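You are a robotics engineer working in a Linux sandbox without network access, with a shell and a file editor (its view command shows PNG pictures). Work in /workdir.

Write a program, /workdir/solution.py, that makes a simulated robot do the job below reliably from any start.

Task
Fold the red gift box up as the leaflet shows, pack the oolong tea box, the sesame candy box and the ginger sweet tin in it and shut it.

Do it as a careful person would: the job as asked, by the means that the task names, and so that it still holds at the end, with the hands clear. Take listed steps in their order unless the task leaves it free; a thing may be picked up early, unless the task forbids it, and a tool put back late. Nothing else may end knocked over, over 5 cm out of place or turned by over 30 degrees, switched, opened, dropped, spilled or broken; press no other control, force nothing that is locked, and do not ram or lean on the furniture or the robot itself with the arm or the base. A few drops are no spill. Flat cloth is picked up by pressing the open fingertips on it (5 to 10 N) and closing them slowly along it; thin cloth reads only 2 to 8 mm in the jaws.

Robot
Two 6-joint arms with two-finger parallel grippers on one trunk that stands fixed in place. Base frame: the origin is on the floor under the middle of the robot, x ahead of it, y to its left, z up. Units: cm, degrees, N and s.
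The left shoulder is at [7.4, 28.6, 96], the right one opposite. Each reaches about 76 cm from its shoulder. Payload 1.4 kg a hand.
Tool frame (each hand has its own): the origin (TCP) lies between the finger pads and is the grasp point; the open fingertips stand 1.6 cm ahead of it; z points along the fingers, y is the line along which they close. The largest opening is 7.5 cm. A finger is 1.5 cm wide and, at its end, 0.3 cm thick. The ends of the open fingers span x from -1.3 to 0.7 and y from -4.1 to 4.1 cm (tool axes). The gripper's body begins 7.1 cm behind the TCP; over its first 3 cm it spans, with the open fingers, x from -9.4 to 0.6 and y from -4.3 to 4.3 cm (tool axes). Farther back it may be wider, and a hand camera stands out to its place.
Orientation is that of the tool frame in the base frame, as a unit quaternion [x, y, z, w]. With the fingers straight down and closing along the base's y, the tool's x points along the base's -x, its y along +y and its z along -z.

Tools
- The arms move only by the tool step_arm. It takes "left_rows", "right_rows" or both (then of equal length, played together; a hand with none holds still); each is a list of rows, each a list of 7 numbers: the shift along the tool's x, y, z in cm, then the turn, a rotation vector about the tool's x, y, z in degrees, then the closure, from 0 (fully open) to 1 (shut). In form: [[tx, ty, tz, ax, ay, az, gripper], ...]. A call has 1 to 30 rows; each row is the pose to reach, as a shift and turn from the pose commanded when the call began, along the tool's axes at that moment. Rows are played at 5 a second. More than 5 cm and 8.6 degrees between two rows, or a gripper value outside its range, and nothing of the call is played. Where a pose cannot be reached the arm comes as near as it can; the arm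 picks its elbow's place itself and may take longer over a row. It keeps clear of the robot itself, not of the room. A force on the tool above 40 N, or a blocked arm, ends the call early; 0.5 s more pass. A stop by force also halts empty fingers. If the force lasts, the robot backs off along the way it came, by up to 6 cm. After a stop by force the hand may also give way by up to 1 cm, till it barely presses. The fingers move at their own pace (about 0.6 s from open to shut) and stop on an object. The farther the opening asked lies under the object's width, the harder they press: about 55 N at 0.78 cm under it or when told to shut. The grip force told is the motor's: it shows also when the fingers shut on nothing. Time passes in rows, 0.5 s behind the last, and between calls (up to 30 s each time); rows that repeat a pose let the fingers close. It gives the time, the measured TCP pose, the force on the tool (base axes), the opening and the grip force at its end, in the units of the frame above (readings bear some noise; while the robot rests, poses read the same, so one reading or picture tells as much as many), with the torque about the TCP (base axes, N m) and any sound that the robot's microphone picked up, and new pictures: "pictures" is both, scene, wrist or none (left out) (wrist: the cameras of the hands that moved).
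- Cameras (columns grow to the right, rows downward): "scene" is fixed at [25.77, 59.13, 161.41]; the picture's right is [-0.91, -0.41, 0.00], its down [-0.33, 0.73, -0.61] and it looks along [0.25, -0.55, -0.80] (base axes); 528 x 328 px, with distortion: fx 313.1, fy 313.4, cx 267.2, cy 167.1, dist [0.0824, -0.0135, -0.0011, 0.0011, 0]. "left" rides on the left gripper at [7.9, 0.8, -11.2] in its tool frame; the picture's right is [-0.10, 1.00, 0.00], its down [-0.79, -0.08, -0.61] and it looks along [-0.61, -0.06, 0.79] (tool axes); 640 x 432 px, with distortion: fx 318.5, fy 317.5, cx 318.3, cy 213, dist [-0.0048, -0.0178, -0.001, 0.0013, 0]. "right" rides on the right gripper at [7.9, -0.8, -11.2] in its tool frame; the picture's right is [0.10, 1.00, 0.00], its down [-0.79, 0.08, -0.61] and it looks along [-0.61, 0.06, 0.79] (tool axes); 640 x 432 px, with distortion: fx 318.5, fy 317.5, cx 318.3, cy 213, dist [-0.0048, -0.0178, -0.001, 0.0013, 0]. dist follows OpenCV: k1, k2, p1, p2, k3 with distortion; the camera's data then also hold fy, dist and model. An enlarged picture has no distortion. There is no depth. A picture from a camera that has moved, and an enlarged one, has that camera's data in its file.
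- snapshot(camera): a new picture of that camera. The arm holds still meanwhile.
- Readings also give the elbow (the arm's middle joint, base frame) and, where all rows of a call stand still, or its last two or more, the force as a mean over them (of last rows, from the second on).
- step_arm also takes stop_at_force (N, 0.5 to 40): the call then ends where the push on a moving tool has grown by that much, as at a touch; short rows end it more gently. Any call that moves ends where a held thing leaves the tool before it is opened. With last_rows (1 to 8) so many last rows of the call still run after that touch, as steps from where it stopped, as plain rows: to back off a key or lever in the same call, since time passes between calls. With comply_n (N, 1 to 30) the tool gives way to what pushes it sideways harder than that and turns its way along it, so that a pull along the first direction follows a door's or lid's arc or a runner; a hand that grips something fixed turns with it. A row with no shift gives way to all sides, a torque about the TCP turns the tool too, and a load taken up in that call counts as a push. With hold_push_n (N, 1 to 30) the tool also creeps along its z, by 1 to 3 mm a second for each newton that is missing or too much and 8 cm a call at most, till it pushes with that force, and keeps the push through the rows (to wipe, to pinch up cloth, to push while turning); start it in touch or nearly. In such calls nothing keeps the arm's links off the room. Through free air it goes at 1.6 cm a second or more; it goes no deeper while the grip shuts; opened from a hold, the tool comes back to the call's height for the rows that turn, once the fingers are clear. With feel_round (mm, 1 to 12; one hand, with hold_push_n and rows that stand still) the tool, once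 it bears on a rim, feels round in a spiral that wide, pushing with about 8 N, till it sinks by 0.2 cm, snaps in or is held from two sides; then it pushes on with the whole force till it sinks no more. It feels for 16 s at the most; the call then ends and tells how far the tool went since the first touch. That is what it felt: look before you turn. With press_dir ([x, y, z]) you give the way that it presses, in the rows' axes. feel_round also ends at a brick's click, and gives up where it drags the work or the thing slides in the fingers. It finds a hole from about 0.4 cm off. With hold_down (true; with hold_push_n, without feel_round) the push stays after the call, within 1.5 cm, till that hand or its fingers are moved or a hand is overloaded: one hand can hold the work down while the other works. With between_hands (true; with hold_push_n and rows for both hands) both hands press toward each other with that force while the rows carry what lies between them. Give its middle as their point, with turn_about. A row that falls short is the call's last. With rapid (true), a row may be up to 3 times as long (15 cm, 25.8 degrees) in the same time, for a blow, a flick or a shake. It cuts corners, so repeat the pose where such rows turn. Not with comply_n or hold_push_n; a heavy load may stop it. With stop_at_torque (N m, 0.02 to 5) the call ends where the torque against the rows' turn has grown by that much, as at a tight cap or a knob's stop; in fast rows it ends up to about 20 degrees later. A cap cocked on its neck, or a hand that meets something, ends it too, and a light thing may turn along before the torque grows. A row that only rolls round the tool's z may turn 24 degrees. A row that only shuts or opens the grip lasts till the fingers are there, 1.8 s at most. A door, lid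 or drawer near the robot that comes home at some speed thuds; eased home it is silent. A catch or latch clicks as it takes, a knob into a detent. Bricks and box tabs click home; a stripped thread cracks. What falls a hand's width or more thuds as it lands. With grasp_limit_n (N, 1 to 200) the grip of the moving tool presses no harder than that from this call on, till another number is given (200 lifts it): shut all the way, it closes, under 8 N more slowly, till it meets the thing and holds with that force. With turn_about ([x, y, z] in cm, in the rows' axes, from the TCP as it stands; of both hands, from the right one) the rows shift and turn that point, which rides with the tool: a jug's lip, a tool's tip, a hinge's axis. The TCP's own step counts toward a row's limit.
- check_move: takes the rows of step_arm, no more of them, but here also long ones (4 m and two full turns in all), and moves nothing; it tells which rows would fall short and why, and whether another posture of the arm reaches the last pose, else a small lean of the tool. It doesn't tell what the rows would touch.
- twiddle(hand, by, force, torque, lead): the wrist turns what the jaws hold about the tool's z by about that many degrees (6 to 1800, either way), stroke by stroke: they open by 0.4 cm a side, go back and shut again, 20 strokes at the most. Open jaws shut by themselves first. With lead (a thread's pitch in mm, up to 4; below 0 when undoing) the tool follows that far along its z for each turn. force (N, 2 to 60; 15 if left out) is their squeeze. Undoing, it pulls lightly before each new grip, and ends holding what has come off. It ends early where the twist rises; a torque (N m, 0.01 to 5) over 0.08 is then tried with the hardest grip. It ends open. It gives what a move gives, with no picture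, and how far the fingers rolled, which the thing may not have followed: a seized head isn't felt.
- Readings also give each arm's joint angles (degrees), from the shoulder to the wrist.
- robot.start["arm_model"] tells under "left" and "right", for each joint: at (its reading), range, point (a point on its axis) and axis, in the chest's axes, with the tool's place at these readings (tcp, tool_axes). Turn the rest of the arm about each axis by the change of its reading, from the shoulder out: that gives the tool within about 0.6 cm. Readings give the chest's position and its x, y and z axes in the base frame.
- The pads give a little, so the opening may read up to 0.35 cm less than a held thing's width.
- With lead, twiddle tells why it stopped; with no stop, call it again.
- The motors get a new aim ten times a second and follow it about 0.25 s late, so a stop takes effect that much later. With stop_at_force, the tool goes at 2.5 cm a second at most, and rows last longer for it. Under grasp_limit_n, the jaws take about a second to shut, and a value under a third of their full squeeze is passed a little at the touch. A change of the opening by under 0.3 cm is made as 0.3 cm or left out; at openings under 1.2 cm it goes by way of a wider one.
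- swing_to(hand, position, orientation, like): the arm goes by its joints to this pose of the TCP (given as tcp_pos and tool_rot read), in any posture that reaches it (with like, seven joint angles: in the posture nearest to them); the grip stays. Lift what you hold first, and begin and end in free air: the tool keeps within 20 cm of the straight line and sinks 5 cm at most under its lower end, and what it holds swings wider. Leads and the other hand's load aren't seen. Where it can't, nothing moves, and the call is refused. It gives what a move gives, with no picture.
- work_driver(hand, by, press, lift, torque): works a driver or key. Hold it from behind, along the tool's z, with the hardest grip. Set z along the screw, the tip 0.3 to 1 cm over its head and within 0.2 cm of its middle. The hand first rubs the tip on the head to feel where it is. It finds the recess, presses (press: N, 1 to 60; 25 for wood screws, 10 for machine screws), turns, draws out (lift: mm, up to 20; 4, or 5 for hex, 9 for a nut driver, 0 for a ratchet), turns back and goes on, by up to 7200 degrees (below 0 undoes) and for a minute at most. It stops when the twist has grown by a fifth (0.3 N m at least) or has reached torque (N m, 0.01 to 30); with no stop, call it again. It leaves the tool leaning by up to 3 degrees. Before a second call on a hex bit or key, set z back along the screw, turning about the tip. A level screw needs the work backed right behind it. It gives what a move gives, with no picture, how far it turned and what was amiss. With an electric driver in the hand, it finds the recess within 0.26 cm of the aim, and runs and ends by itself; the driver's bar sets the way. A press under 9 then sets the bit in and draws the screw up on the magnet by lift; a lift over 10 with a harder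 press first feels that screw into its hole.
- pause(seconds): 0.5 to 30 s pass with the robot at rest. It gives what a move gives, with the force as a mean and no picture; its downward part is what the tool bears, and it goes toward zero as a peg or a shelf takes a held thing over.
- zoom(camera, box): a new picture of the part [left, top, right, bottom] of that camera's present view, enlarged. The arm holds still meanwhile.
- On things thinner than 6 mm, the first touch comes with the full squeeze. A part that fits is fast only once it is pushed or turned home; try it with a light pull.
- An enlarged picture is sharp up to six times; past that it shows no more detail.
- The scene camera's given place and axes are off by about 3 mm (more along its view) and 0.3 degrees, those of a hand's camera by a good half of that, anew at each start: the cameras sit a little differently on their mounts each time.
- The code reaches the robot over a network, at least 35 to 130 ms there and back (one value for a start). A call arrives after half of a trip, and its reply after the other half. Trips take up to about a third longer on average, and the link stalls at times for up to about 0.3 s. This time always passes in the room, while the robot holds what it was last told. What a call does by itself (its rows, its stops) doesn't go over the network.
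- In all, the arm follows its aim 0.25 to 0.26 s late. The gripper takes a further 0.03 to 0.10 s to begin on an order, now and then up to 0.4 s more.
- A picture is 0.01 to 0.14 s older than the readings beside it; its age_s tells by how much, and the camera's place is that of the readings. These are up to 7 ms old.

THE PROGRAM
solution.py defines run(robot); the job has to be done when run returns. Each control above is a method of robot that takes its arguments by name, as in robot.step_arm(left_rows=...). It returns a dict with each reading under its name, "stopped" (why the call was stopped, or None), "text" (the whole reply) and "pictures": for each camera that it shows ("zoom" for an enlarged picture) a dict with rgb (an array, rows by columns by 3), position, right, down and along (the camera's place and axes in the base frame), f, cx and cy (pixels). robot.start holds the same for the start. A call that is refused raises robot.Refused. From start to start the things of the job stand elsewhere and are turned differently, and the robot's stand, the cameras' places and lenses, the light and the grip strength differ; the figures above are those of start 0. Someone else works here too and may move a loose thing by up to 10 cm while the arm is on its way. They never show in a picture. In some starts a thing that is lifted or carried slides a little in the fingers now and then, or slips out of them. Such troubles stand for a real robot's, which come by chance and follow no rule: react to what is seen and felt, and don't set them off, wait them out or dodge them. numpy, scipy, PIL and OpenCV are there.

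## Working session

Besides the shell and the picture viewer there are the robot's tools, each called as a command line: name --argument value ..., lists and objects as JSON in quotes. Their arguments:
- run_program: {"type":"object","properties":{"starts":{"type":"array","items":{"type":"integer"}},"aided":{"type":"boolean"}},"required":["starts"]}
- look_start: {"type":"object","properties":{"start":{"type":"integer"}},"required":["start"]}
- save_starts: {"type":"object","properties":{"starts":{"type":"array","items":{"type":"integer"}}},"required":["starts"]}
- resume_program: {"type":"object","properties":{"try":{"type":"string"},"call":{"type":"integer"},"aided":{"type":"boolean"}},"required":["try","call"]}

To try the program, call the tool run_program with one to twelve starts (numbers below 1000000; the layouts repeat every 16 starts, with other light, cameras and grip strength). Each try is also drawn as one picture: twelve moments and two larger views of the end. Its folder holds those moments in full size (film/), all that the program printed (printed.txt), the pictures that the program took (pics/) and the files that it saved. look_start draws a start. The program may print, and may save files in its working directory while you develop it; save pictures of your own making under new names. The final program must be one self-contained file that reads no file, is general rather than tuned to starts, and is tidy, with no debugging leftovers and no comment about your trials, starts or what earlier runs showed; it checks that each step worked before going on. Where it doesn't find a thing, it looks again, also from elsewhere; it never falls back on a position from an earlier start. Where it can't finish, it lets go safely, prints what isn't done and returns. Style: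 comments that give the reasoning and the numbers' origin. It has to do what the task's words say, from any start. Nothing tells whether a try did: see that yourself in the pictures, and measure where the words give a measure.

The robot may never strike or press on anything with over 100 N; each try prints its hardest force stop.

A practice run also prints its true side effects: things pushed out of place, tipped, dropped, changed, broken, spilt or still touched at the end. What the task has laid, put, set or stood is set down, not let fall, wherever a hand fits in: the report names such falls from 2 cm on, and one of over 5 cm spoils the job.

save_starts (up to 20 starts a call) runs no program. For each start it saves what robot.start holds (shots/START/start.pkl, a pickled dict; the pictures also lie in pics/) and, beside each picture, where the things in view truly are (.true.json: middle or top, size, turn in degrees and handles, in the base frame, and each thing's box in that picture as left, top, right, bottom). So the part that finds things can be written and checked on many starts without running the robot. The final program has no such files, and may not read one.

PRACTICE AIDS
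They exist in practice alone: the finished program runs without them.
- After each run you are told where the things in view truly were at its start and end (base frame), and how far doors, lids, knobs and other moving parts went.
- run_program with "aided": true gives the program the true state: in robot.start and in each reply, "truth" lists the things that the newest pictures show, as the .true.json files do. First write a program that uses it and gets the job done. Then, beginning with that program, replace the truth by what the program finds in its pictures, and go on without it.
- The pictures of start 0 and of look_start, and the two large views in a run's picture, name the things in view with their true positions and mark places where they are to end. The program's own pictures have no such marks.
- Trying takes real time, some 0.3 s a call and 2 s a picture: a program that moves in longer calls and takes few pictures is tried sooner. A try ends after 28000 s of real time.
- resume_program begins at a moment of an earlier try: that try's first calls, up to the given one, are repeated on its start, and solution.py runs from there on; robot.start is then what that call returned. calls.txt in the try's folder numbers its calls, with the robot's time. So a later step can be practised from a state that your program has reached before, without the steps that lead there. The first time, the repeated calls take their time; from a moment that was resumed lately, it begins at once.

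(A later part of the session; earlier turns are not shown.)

```bash
cd /workdir; wc -l s?_*.py; cat mk.sh lg.sh
```

```text
   244 s1_geo.py
   119 s2_box.py
   364 s3_see.py
   335 s4_bot.py
  1025 s5_fold.py
   216 s6_pack.py
    54 s7_run.py
  2357 total
#!/bin/bash
# ./mk.sh [dev-settings]   final form, or with the practice appendix
cd /workdir
cat s1_geo.py s2_box.py s3_see.py s4_bot.py s5_fold.py s6_pack.py s7_run.py > lib.py
if [ $# -gt 0 ]; then (cat lib.py; echo; echo "$*"; cat dev.py) > solution.py; else cp lib.py solution.py; fi
python3 -m py_compile solution.py
#!/bin/bash
# lg.sh RUN [from-step [to-step]]   X=exclude pattern
R=/workdir/runs/$1; [ -d $R ] || R=$(ls -d /workdir/runs/$1* | tail -1); echo $R
awk -v a=${2:-0} -v b=${3:-99} '/=== STEP/{s=$5} s>=a&&s<=b' $R/log.txt | grep -v "'\]  [a-z]* joints allow" | grep -v "\]  stops so far" | grep -v "${X:-zzzz}" | sed 's/  */ /g; s/ hits.*//; s/\[ /[/g; s/\. / /g; s/\.\]/]/g' | awk '{$2="";print}' | cut -c1-${W:-170} | head -${N:-120}
```

```bash
cd /workdir; ls runs/079_start47 | head -20; ls runs | tail -8; N=999 W=170 ./lg.sh 082_start47 4 | head -90
```

```text
calls.txt
film
film.png
log.txt
pics
printed.txt
rec.pkl
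solution.py
step0.pkl
step1.pkl
step2.pkl
step3.pkl
step4.pkl
079_start39
079_start41
079_start43
079_start44
079_start47
080_start32
081_start47
082_start47
/workdir/runs/082_start47
282  === STEP 4 end_wall right real 0
283  go press:1298 l tip [-5.9 -7.2 3.3] goal [-5.8 -6.8 3.6] F [1.6 -2.2 10.2] w 0.22
284  go lift_side:1800 r tip [22.1 -2.1 7.8] goal [23.3 -1.3 7.6] F [3.8 -6.3 -0.7] w 7.50
287  see lift_side:1800 [44.1 23.9 -87.5] err [-0 -0 -0.1] Rfrontear=99(94)
288  go lift_side:1801 r tip [22.1 -1.8 1 ] goal [21.9 -2 0.8] F [-2.2 4.8 3.9] w 7.50
290  go lift_side:1804 r tip [20.6 -1.9 1 ] goal [20.8 -2 0.9] F [11.3 -4.7 2.1] w 7.50
292  go lift_side:1806 r tip [20.3 -1.7 3.3] goal [20.5 -2.1 2.8] F [6.1 6.1 0.4] w 7.50
293  go lift_side:1808 r tip [20.2 -1.7 3.7] goal [20.3 -2.1 3.4] F [8.4 -0.4 1.7] w 7.50
294  go lift_side:1808 r tip [20.1 -1.7 4.2] goal [20.1 -2.2 4 ] F [4.6 6.8 2.4] w 7.50
295  go lift_side:1808 r tip [20 -1.8 4.5] goal [19.8 -2.2 4.6] F [3.7 5 1.2] w 7.50
296  go lift_side:1808 r tip [19.7 -1.9 5 ] goal [19.5 -2.3 5.1] F [9.2 0.8 3.3] w 7.50
297  go lift_side:1808 r tip [19.1 -2 5.9] goal [19.1 -2.3 5.6] F [8.3 0 3.7] w 7.50
298  go lift_side:1808 r tip [18.8 -2.1 6.3] goal [18.7 -2.4 6.1] F [5.4 5.9 5.4] w 7.50
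299  go lift_side:1808 r tip [18.6 -2.2 6.4] goal [18.2 -2.4 6.4] F [7.8 1.2 4.7] w 7.50
300  go lift_side:1808 r tip [18.3 -2.2 6.7] goal [17.7 -2.4 6.7] F [5.8 1.5 4.2] w 7.50
301  go lift_side:1808 r tip [16.6 -2.3 7.8] goal [17.2 -2.4 7 ] F [6.3 -0.8 3.7] w 7.50
302  go lift_side:1808 r tip [15.6 -2.3 8.2] goal [16.6 -2.4 7.2] F [4.4 0.4 4.6] w 7.50
304  go lift_side:1811 r tip [22.3 -2.2 8.8] goal [22.3 -2 9.7] F [0.2 -0.8 -0.2] w 7.50
308  see lift_side:1812 [44.2 24.5 -86.6] err [0 -0.1 -0.3] Rfrontear=98(94) Router=-1(-0) Rwalltop=3(0) Rinner=39(39)
309  go stand_back_wall:1824 r tip [17.8 13.4 14.5] goal [19.1 14.6 14.5] F [3.1 -8.2 -0.7] w 0.00
312  see stand_back_wall:1824 [44.1 24.5 -86.7] err [0 -0 -0.3] Rfrontear=98(94)
313  go stand_back_wall:1825 r tip [13.8 13.3 12.1] goal [13 13.7 12.1] F [-1.6 4.5 -0.5] w 0.00
314  go stand_back_wall:1826 r tip [13.9 11.9 12.2] goal [13 12 13] F [0.6 4.3 0.6] w 0.00
315  go stand_back_wall:1826 r tip [13.8 10.4 12.6] goal [13 10.5 13.5] F [-0.7 5.3 1.5] w 0.00
316  go stand_back_wall:1826 r tip [13.7 8.9 13.1] goal [13 9 13.9] F [0.6 6.5 0.1] w 0.00
317  go stand_back_wall:1826 r tip [13.6 8.3 13.6] goal [13 8.3 14 ] F [-0.5 7.2 -0.8] w 0.00
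318  go stand_back_wall:1828 r tip [17.7 11.4 15.5] goal [18 11.4 15.7] F [-1.4 2.2 -0.2] w 0.00
322  see stand_back_wall:1829 [44.4 24.7 -85.1] err [-0 -0 0.3] back=86(86) lid=-12(~-12) Rfrontear=98(94)
323  go raise_side:1859 r tip [25.5 -1.8 4.2] goal [26.1 -0.6 4 ] F [0 0.1 1.5] w 0.00
326  see raise_side:1859 [44.4 24.7 -85.1] err [-0 -0.1 0.2] Rfrontear=98(94)
327  go raise_side:1860 r tip [24.3 -2 3.1] goal [24.1 -2 3.1] F [0.1 0.3 -0.5] w 0.00
328  go raise_side:1860 r tip [22.5 -2.1 2.4] goal [22.5 -2 2.3] F [1.3 -1.8 1.2] w 0.00
329  go raise_side:1861 r tip [20.7 -2 3 ] goal [21 -2 3] F [1.1 -3.4 1.6] w 0.00
330  go raise_side:1861 r tip [19.6 -1.8 3.4] goal [20.2 -2 2.9] F [0.3 0.3 -1.3] w 0.00
331  go raise_side:1861 r tip [19.2 -1.8 3.1] goal [19.6 -2 2.7] F [-0.1 2.2 0 ] w 0.00
332  go raise_side:1861 r tip [18.8 -1.7 3 ] goal [19 -2 2.3] F [1.2 0.2 1.5] w 0.00
333  go raise_side:1861 r tip [18.5 -2.2 3.1] goal [18.6 -2 3.5] F [0.4 4 -3.2] w 0.00
334  go raise_side:1861 r tip [18.1 -2.2 4.1] goal [18 -2 4.6] F [0.8 0.4 -1.4] w 0.00
335  go raise_side:1861 r tip [17.7 -2.3 4.9] goal [17.3 -2 5.7] F [0.6 0.8 -1.9] w 0.00
336  go raise_side:1861 r tip [16.7 -2.3 6.2] goal [16.5 -2 6.6] F [2.2 1.1 -1 ] w 0.00
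337  go raise_side:1861 r tip [15.9 -2.3 7 ] goal [15.5 -2 7.4] F [3 -0.6 -0.7] w 0.00
338  go raise_side:1861 r tip [14.7 -2.1 7.8] goal [14.5 -2 8 ] F [-0.2 3.6 0 ] w 0.00
339  go raise_side:1861 r tip [13.4 -2.1 8.5] goal [13.3 -2 8.5] F [4 -1.6 0.6] w 0.00
343  see raise_side:1863 [44.4 24.6 -85.3] err [0.1 -0.1 -0 ] Rfrontear=98(94) Router=60(59) Rwalltop=9(6) Rinner=53(55)
344  go raise_side:1867 r tip [13.3 -1.7 9.2] goal [12.7 -2 9.5] F [1.7 -0.2 -1.2] w 0.00
345  go raise_side:1867 r tip [12.1 -1.9 10.3] goal [12.1 -2 10.4] F [2.3 -1 -0.2] w 0.00
346  go raise_side:1868 r tip [14.1 -1.1 9.5] goal [15.1 -0.9 8.5] F [-0 -0.3 0.9] w 7.50
347  go raise_side:1869 r tip [13.6 -1.2 9.5] goal [14.1 -0.9 8.6] F [1.9 -2.1 1.6] w 7.50
348  go raise_side:1869 r tip [12.1 -1.2 8.7] goal [12.2 -1 8.5] F [2.2 -2.1 1.7] w 7.50
349  go raise_side:1869 r tip [10.6 -0.9 7.4] goal [10.4 -0.7 7.8] F [3.2 -3.8 1.7] w 7.50
350  go raise_side:1869 r tip [9.2 -0.4 6.4] goal [8.8 -0.4 6.8] F [2.8 -2.2 1.1] w 7.50
351  go roll_side:1893 r tip [9.4 -0.1 5.9] goal [8.8 -0.3 6.3] F [0.8 -2.2 1.8] w 7.50
352  go roll_side:1893 r tip [9.1 -0.3 5.3] goal [8.5 -0.3 5.8] F [3.8 -3.8 1.5] w 6.61
353  go roll_side:1893 r tip [8.6 -0.4 5.3] goal [8.4 -0.3 5.3] F [3.7 -2.6 1 ] w 6.55
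354  go stand:1303 l tip [-5.8 -7 3.4] goal [-5.3 -6.8 3.6] F [-0.4 -1.9 3.1] w 0.22
355  go stand:1303 l tip [-5.9 -6.8 3.5] goal [-5.3 -6.6 3.6] F [-2.4 -2.5 2.6] w 0.22
356  go press:1298 l tip [-5.9 -6.6 3.4] goal [-5.3 -6.6 3.6] F [-3.1 0.1 11.1] w 0.22
357  go roll_side:1893 r tip [8.6 -0.5 5.4] goal [8.6 -0.2 4.7] F [5 -3.3 3.6] w 6.41
358  go roll_side:1893 r tip [8.7 0.1 5.1] goal [8.9 -0 4.2] F [7.1 -6.4 4.5] w 6.44
359  go close_hem:1911 r tip [8.3 0.7 5.1] goal [8.9 0.8 3.6] F [0.1 -1.6 5.8] w 6.47
362  Rfrontear=94 back=92 Rwalltop=4 Rbackear=124 Router=78 Rinner=111 tilt 0 true tip [8.6 -0.6 4.9] z [3 62 -78] y [-100 3 -1] n37
363  go close_hem:1911 r tip [8.6 1 5 ] goal [8.9 0.8 3.6] F [11.1 -10.8 7.2] w 6.47
364  go close_hem:1911 r tip [8.6 1.1 4.9] goal [9.5 1.4 3.2] F [1.1 -8.6 9.8] w 6.47
367  Rfrontear=94 back=92 Rwalltop=4 Rbackear=124 Router=78 Rinner=111 tilt 0 true tip [8.6 -0.4 4.8] z [2 65 -76] y [-100 2 -1] n31
368  go close_hem:1911 r tip [8.6 1.1 4.9] goal [9.5 1.4 3.2] F [-2.3 -5.5 10.7] w 6.47
369  go close_hem:1915 r tip [8.7 1.1 5 ] goal [9.9 1.4 3.1] F [-2 -2.5 5.2] w 6.47
372  Rfrontear=94 back=92 Rwalltop=4 Rbackear=122 Router=77 Rinner=111 tilt 0 true tip [8.7 -0.5 4.9] z [1 65 -76] y [-100 2 0] n29
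373  go close_hem:1918 r tip [8.5 1.2 4.4] goal [9.9 1.4 2.9] F [-1.4 -1.7 4.8] w 6.44
376  Rfrontear=94 back=92 Rwalltop=5 Rbackear=122 Router=78 Rinner=110 tilt 0 true tip [8.5 -0.2 4.2] z [-1 63 -78] y [-100 2 3] n30
377  ! close_hem:1915 ['r'] stopped in row 1 (right hand): the held thing left the tool; the commanded pose is now the measured one stopped in row 1 (right hand): the hel
379  go close_hem:1915 r tip [8.7 1.2 4.4] goal [9.9 1.4 3.1] F [-2.5 -0.5 3.6] w 6.36
382  Rfrontear=94 back=88 Rwalltop=5 Router=76 Rinner=113 tilt 0 true tip [8.7 -0.3 4.3] z [-1 63 -77] y [-100 3 3] n28
383  go close_hem:1918 r tip [8.7 1.2 4.3] goal [9.9 1.4 2.9] F [2 -4.4 4.2] w 6.38
386  Rfrontear=93 back=88 Rwalltop=5 Router=76 Rinner=112 tilt 0 true tip [8.7 -0.3 4.2] z [-0 63 -78] y [-100 2 2] n29
387  go close_hem:1915 r tip [8.8 1.3 4.5] goal [9.9 1.4 3.1] F [-0.8 -2.5 -0.7] w 6.33
390  Rfrontear=92 back=88 Rwalltop=4 Router=76 Rinner=113 tilt 0 true tip [8.7 -0.3 4.2] z [-1 63 -77] y [-100 2 3] n31
391  go close_hem:1918 r tip [8.7 1.2 4.2] goal [9.9 1.4 2.9] F [1.7 -3.6 5.1] w 6.38
394  Rfrontear=92 back=88 Rwalltop=6 Router=76 Rinner=112 tilt 0 true tip [8.7 -0.2 4.1] z [-1 62 -78] y [-100 2 2] n32
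395  go close_hem:1915 r tip [8.7 1.3 4.4] goal [9.9 1.4 3.1] F [-0.2 -2.9 -1.3] w 6.33
398  Rfrontear=91 back=88 Rwalltop=4 Router=76 Rinner=113 tilt 0 true tip [8.7 -0.3 4.2] z [-1 63 -77] y [-100 2 3] n29
399  go close_hem:1918 r tip [8.7 1.2 4.2] goal [9.9 1.4 2.9] F [-2.5 -1.2 6.1] w 6.36
402  Rfrontear=91 back=88 Rwalltop=5 Router=77 Rinner=113 tilt 0 true tip [8.7 -0.3 4.1] z [-1 63 -78] y [-100 2 3] n25
403  go close_hem:1915 r tip [8.7 1.3 4.4] goal [9.9 1.4 3.1] F [0.9 -3.2 -1.1] w 6.33
406  Rfrontear=91 back=88 Rwalltop=4 Router=77 Rinner=114 tilt 0 true tip [8.7 -0.3 4.2] z [-1 63 -77] y [-100 2 3] n27
407  go close_hem:1918 r tip [8.7 1.2 4.2] goal [9.9 1.4 2.9] F [-2.6 -1 3.9] w 6.33
410  Rfrontear=91 back=88 Rwalltop=5 Router=77 Rinner=113 tilt 0 true tip [8.7 -0.3 4.1] z [-2 63 -78] y [-100 1 3] n26
411  go close_hem:1915 r tip [8.7 1.3 4.3] goal [9.9 1.4 3.1] F [2.7 -3.8 -1.8] w 6.30
414  Rfrontear=91 back=88 Rwalltop=4 Router=77 Rinner=114 tilt 0 true tip [8.6 -0.1 4 ] z [-2 62 -78] y [-100 1 3] n29
415  go close_hem:1918 r tip [8.7 1.2 4.1] goal [9.9 1.4 2.9] F [-0.8 -2 5.4] w 6.33
```

```bash
cd /workdir; cat s4_bot.py; cat s7_run.py
```

```text
# ------------------------------------------------------------------------------------ the robot

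class Bot:
    """The robot, and what is known about the things in front of it."""

    def __init__(self, robot):
        self.robot, self.now = robot, robot.start
        chest = np.array(self.now['chest position'])
        self.arm = {h: Arm(self.now['arm_model'][h], chest, h) for h in END}
        self.command = {h: self.reading(h) for h in END}
        self.closure = {h: closure_for(self.width(h)) for h in END}
        self.offset = {h: np.zeros(6) for h in END}     # true less read joint angles, from pictures
        self.trim = {h: np.zeros(6) for h in END}       # added to the command to cancel a lag
        self.goal = {}                                  # each hand's latest goal
        self.load = {h: [] for h in END}                # tool-frame spheres of what a hand carries
        self.scene = self.now['pictures']['scene']
        self.gains = {}                                 # each camera's white balance
        self.box = self.tray = self.edge = self.grip = None

    # ---- readings

    def joints(self, hand):
        return np.array(self.now[hand + '_joint angles'])[Arm.JOINTS]

    def width(self, hand):
        return self.now[hand + '_width']

    def reading(self, hand):
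        return np.array(self.now[hand + '_tcp_pos']), Rotation.from_quat(self.now[hand + '_tool_rot']).as_matrix()

    def error(self, hand):
        """Shift and turn that take the tool from where it is read to where it is."""
        return self.arm[hand].jacobian(self.joints(hand)) @ self.offset[hand]

    def pose(self, hand):
        (p, R), error = self.reading(hand), self.error(hand)
        return p + error[:3], from_vector(error[3:]) @ R

    def tip(self, hand, point=TIP):
        """Where a point of the tool is in the box frame."""
        p, R = self.pose(hand)
        return self.box.R.T @ (p + R @ point - self.box.origin)

    def angle(self, *hinges):
        return sum(self.box.angles[name] for name in hinges)

    # ---- moves

    def at(self, place, R, closure=None, point=TIP, force=None):
        """The goal that puts a point of the tool at `place`; all is given in the box frame."""
        B = self.box.R
        return Goal(self.box.origin + B @ (np.array(place, float) - R @ point), B @ R, closure,
                    None if force is None else B @ np.array(force, float))

    def aim(self, hand, goal):
        """The pose to command. The joints are springs, so a force is a matter of aiming beyond."""
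        if goal.raw:
            return goal.p, goal.R
        arm = self.arm[hand]
        q, miss = arm.inverse(goal.p, goal.R, self.joints(hand), 12)
        if miss > .1:
            q = arm.solve(goal.p, goal.R)[0]
        p1, R1, points, axes = arm.chain(q)
        q = q - self.offset[hand] + self.trim[hand]
        if goal.force is not None:
            q = q + np.degrees(np.cross(axes, p1 + R1 @ goal.on - points) @ goal.force / 100 / STIFFNESS)
        p2, R2 = arm.pose(q)
        return goal.p + p2 - p1, R2 @ R1.T @ goal.R

    def rows(self, hand, goals, speed, turn):
        """Poses through the goals, at most `speed` cm and `turn` degrees apart, all within reach."""
        arm, q, closure = self.arm[hand], self.joints(hand), self.closure[hand]
        rows, last = [], self.command[hand]
        for goal in goals:
            self.goal[hand] = goal
            closure = closure if goal.closure is None else goal.closure
            target = self.aim(hand, goal)
            for p, R in between(last, target, steps(last, target, speed, turn)):
                q, miss = arm.inverse(p, R, q)
                if miss > .1:
                    p, R = arm.pose(np.clip(q, arm.low + 1, arm.high - 1))
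                rows.append((p, R, closure))
            last = target
        return rows

    def play(self, rows, **options):
        """Send up to 30 of the rows; gives how many of them were played."""
        call, source, last = {h: [] for h in rows}, [], dict(self.command)
        for i, row in enumerate(zip(*rows.values())):
            count = max(steps(last[h], r, 4.9, 8.5) for h, r in zip(rows, row))
            if i and len(source) + count > 30:
                break
            source += [i] * count
            for h, (p, R, closure) in zip(rows, row):
                p0, R0 = self.command[h]
                call[h] += [[*map(float, R0.T @ (p1 - p0)), *map(float, to_vector(R0.T @ R1)), float(closure)]
                            for p1, R1 in between(last[h], (p, R), count)]
                last[h] = p, R
        self.now = self.robot.step_arm(**{h + '_rows': call[h] for h in rows}, **options)
        done = source[-1] + 1
        if self.now['stopped']:
            # Any stop makes the measured poses the commanded ones, for both hands.
            row = re.search(r'row (\d+)', self.now['stopped'])
            done = source[min(int(row.group(1)), len(source)) - 1] + 1 if row else done
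            last = {h: self.reading(h) for h in END}
        elif 'out of reach' in self.now['text']:
            last.update({h: self.reading(h) for h in rows})
        self.command = last
        self.closure.update({h: rows[h][done - 1][2] for h in rows})
        return done

    def go(self, goals, speed=3., turn=8., **options):
        """Move one or both hands through their lists of goals; gives the replies' text."""
        rows = {h: self.rows(h, goals[h], speed, turn) for h in goals}
        count = max(map(len, rows.values()))
        rows = {h: r + r[-1:] * (count - len(r)) for h, r in rows.items()}
        text = ''
        while count:
            done = self.play(rows, **options)
            rows, count = {h: r[done:] for h, r in rows.items()}, count - done
            text, stop = text + self.now['text'], self.now['stopped']
            if not stop:
                continue
            for h in END.keys() - rows.keys():      # the stop has ended the other hand's push
                if h in self.goal and self.goal[h].force is not None:
                    self.play({h: self.rows(h, [self.goal[h]], 1.5, 8)})
            if 'left the tool' not in stop:
                raise Bumped(text)
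            if any(self.load[h] for h in rows):
                raise Dropped(text)
        return text

    def move(self, hand, *goals, **options):
        return self.go({hand: goals}, **options)

    def track(self, hand, *goals, free=None, **options):
        """Go from goal to goal and trim away what lag is left, but for that along `free`.

        The wrist gives up to 0.65 cm for each newton, so a pushing tip would leave its path.
        """
        weight, limit = vec(1, 1, 1, .35, .35, .35), vec(2.5, 2.5, 2.5, 9, 9, 5)
        for goal in goals:
            self.move(hand, goal, **options)
            p, R = self.pose(hand)
            lag = np.r_[goal.p - p, to_vector(goal.R @ R.T)]
            if free is not None:
                n = goal.force / np.linalg.norm(goal.force) if free is True else self.box.R @ free
                lag[:3] -= n * (n @ (goal.p + goal.R @ TIP - p - R @ TIP))
            J = weight[:, None] * self.arm[hand].jacobian(self.joints(hand))
            step = J.T @ np.linalg.solve(J @ J.T + .002 * np.eye(6), weight * lag)
            self.trim[hand] = np.clip(self.trim[hand] + .7 * step, -limit, limit)

    def relax(self, hand):
        self.trim[hand] = np.zeros(6)

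    def wait(self, seconds):
        self.now = self.robot.pause(seconds=seconds)

    def room(self, hand, q, closure, frames, other):
        """The least gap between an arm at joint angles q and everything else."""
        S = self.arm[hand].spheres(q, closure, self.load[hand])
        gaps = [panel_gap(frames, S), sphere_gap(S, other) - .5, trunk_gap(S) + 1.5,
                (S[:, 2] - S[:, 3]).min() - TABLE - .3, q[2] / 6 - 1.5]
        return min(gaps if self.tray is None else gaps + [tray_gap(self.tray, S)])

    def ends(self, hand, goal):
        """Joint angles of the present command and of the command for the goal."""
        self.relax(hand)
        arm = self.arm[hand]
        start = arm.inverse(*self.command[hand], self.joints(hand))[0]
        return start, np.clip(arm.solve(*self.aim(hand, goal))[0], arm.low + 1, arm.high - 1)

    def route(self, hand, postures, closure):
        """Raw goals along straight lines in joint space."""
        return [Goal(*self.arm[hand].pose(q), closure, raw=True) for q in sweep(postures)]

    def travel(self, hand, goal, wanted=2.5):
        """Go to a goal through free air, on a way that keeps `wanted` cm off everything known."""
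        arm, mate = self.arm[hand], OTHER[hand]
        closure = self.closure[hand] if goal.closure is None else goal.closure
        frames = self.box.frames() if self.box else {}
        commanded = self.arm[mate].inverse(*self.command[mate], self.joints(mate))[0]
        other = np.vstack([self.arm[mate].spheres(q, self.closure[mate]) for q in (self.joints(mate), commanded)])
        start, end = self.ends(hand, goal)

        def room(q):
            return self.room(hand, q + self.offset[hand], closure, frames, other)

        def shortfall(vias, give_up):
            # Close to a tight start or end no more room can be asked than there is.
            postures, worst = sweep([start, *vias, end]), 0
            for q in postures[::5] + postures:
                need = min([wanted] + [gap - .3 + .2 * np.linalg.norm(arm.pose(q)[0] - p) for p, gap in tight])
                worst = max(worst, need - room(q))
                if worst > give_up:
                    break
            return worst

        def raised(q, up, back):
            p, R = arm.pose(q)
            return np.clip(arm.inverse(p + (0, 0, up) - back * R[:, 2], R, q, 8)[0], arm.low + 5, arm.high - 5)

        tight = [(arm.pose(q)[0], room(q)) for q in (start, end)]
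        plain = [[]] + [[raised(q, up, back) for q in (start, end)]
                        for up, back in ((5, 0), (0, 5), (12, 0), (8, 6), (22, 0), (32, 0))]
        dice, least, best = np.random.default_rng(0), 99, []
        for i in range(250):
            if i < len(plain):
                vias = plain[i]
            else:
                vias = [np.clip(q + dice.normal(size=6) * dice.choice([4, 10, 20]), arm.low + 5, arm.high - 5)
                        for q in (best if i % 2 and best else plain[1 + i // 2 % 6])]
            lack = shortfall(vias, least)
            if lack < least:
                least, best = lack, vias
            if least <= 0:
                break
        self.move(hand, *self.route(hand, [start, *best, end], goal.closure))
        self.goal[hand] = goal

    def park(self, *hands):
        """Wait above the table's near corners, the camera looking down at the work."""
        for hand in hands:
            self.travel(hand, Goal((32, 38 if hand == 'left' else -30, 96), DOWN))

    def back_off(self, hand, by=7):
        """Take the push off and draw the hand back along its fingers."""
        self.relax(hand)
        p, R = self.pose(hand)
        self.move(hand, Goal(p - .5 * R[:, 2], R), Goal(p - by * R[:, 2] + (0, 0, 2), R), speed=1.5)

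    # ---- pictures

    def view(self, camera):
        picture = self.robot.snapshot(camera=camera)['pictures'][camera]
        if camera not in self.gains:
            self.gains[camera] = white_balance(picture)
        if camera == 'scene':
            return View(picture, self.gains[camera])
        return View(picture, self.gains[camera], self.reading(camera)[0], self.error(camera), (.5, 1.5))

    def zoom(self, points, margin=4):
        """An enlarged picture from the scene camera that holds the points."""
        height, width = self.scene['rgb'].shape[:2]
        u = project(self.scene, points)
        pad = margin * self.scene['f'] / np.linalg.norm(points.mean(0) - self.scene['position'])
        low, high = np.clip([u.min(0) - pad, u.max(0) + pad], 0, (width, height))
        low = np.minimum(low, (width - 40, height - 25))
        window = [int(x) for x in (*low, *np.maximum(high, low + (40, 25)))]
        return View(self.robot.zoom(camera='scene', box=window)['pictures']['zoom'], self.gains['scene'])

    def learn(self, hand, view):
        """Put a hand camera's fitted error down to offsets of the arm's joints."""
        if view.hits > 30:
            J = self.arm[hand].jacobian(self.joints(hand))
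            damping = np.diag([.003] * 3 + [.03] * 3)
            self.offset[hand] += J.T @ np.linalg.solve(J @ J.T + damping, view.error - view.prior)

    def look(self, hand):
        """Find where the hand is from its picture of the box, which is taken to be as last seen."""
        view = self.view(hand)
        register(self.box, view)
        self.learn(hand, view)

    def see(self, *hands, guess=(), moved=1.):
        """Find the box anew with the scene camera and these hands' cameras.

        `guess` gives, for each hinge that has been turned, about what it should read and by how
        much that may be off; `moved` tells by how many cm the box may have slid. The hand that
        holds the box looks into it too, but its offsets stay as they were when it took hold.
        """
        guess = dict(guess)
        holder = [self.grip.hand] if self.grip and guess and self.grip.hand not in hands else []
        for _ in range(2):      # a box that has been moved far may lie partly outside the zoom
            before = self.box.place.copy()
            self.box.angles.update({name: angle for name, (angle, _) in guess.items()})
            views = [self.zoom(self.box.corners())] + [self.view(h) for h in (*hands, *holder)]
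            follow(self.box, views, {name: doubt for name, (_, doubt) in guess.items()}, moved)
            if np.abs((self.box.place - before) / (3, 3, 12)).max() < 1:
                break
        for hand, view in zip(hands, views[1:]):
            self.learn(hand, view)

    def approach(self, hand, goal, *hinges):
        """Travel to goal(), a place just off the box, and look, above all at these hinges; follow
        if the box has been moved."""
        for _ in range(3):
            self.travel(hand, goal())
            self.see(hand, guess={name: (self.angle(name), 6) for name in hinges})
            if np.linalg.norm(goal().p - self.goal[hand].p) < 2:
                break

    # ---- where to work

    def best_place(self, usual, keys):
        """A place for the box near the usual one, on the table and clear of the tray, at which
        the key poses (hand, goal at the box's present place) are well within reach."""
        B, origin = self.box.R, self.box.origin
        keys = [(self.arm[h], B.T @ (p - origin), B.T @ R, g.closure or 0) for h, g in keys for p, R in [self.aim(h, g)]]

        def cost(place):
            box = Box(place, self.box.angles)
            corners = box.corners()
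            gaps = [self.clearance(box), corners[:4, 0].min() - self.edge + 1]
            for arm, p, R, closure in keys:
                q, miss = arm.solve(box.origin + box.R @ p, box.R @ R)
                S = arm.spheres(q, closure)
                gaps += [arm.slack(q) / 5 - 2 * miss, trunk_gap(S) + .5, tray_gap(self.tray, S) + .5]
            return (np.maximum(2 - np.array(gaps), 0) ** 2).sum() + .01 * (((place - usual) / (1, 1, 1.5)) ** 2).sum()

        return descend(cost, usual, np.diag([1, 1, 3]), (4, 2, 1))

    def clearance(self, box):
        """Room between the card and the tray, or the leaflet's stand at the table's far side."""
        points = border_points(box.frames())[0][::4]
        return min(tray_gap(self.tray, np.c_[points, np.zeros(len(points))]), self.edge + 55 - points[:, 0].max())


def steps(a, b, speed, turn):
    """Into how many rows the way from pose a to pose b has to be cut."""
    ratio = max(np.linalg.norm(b[0] - a[0]) / speed, np.linalg.norm(to_vector(a[1].T @ b[1])) / turn)
    return max(1, int(np.ceil(ratio)))


def between(a, b, count):
    turn = to_vector(a[1].T @ b[1])
    return [(a[0] + (b[0] - a[0]) * t, a[1] @ from_vector(turn * t)) for t in np.arange(1, count + 1) / count]


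def sweep(postures):
    """Joint angles at most 4 degrees apart along the lines from each posture to the next."""
    return [q for a, b in zip(postures, postures[1:])
            for q in np.linspace(a, b, int(np.abs(b - a).max() / 4) + 2)[1:]]


# -------------------------------------------------------------------------------------- the job

def job():
    """The leaflet's order: long walls, then ears and side wall at each end, then the lid."""
    return [('lay the blank out', lay_out),
            ('raise the front wall', front_wall),
            ('raise the back wall', back_wall),
            *[(f'{what} on the {hand}', step, hand) for hand in ('right', 'left')
              for what, step in (('fold the ears in', end_ears), ('lock the side wall', end_wall))],
            ("fold the lid's tuck flap", fold_tuck),
            ('set the box ready for packing', make_ready),
            *[(f'pack the {item.name}', pack, item) for item in items()],
            *[(f"fold the lid's {hand} wing", fold_wing, hand) for hand in END],
            ('shut the lid', shut)]


def hands_off(b):
    """Open whatever pinches the card and take both hands away."""
    b.grip = None
    for hand in END:
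        if b.pose(hand)[0][2] < TABLE + 20:
            if .08 < b.width(hand) < .8:
                b.move(hand, *[Goal(*b.pose(hand), .4)] * 3)
            b.back_off(hand)
    b.park(*END)


def carry_out(b, step, *arguments):
    """Each step goes by what it sees of the box, so after a stop it can simply be begun again."""
    for _ in range(2):
        try:
            return step(b, *arguments)
        except (Bumped, b.robot.Refused):
            hands_off(b)
            if b.box:
                b.see(*END, moved=3)
    step(b, *arguments)


def run(robot):
    b, steps = Bot(robot), job()
    try:
        while steps:
            carry_out(b, *steps[0][1:])
            steps.pop(0)
        print('The box is folded, packed and shut.')
    except (Stuck, Bumped, robot.Refused) as trouble:
        reason = trouble if isinstance(trouble, Stuck) else 'an arm is stopped again and again'
        print(f'Giving up: {reason}. Not done: ' + '; '.join(step[0] for step in steps) + '.')
        try:
            hands_off(b)
        except (Bumped, robot.Refused):
            print('The hands could not be drawn back all the way.')
```

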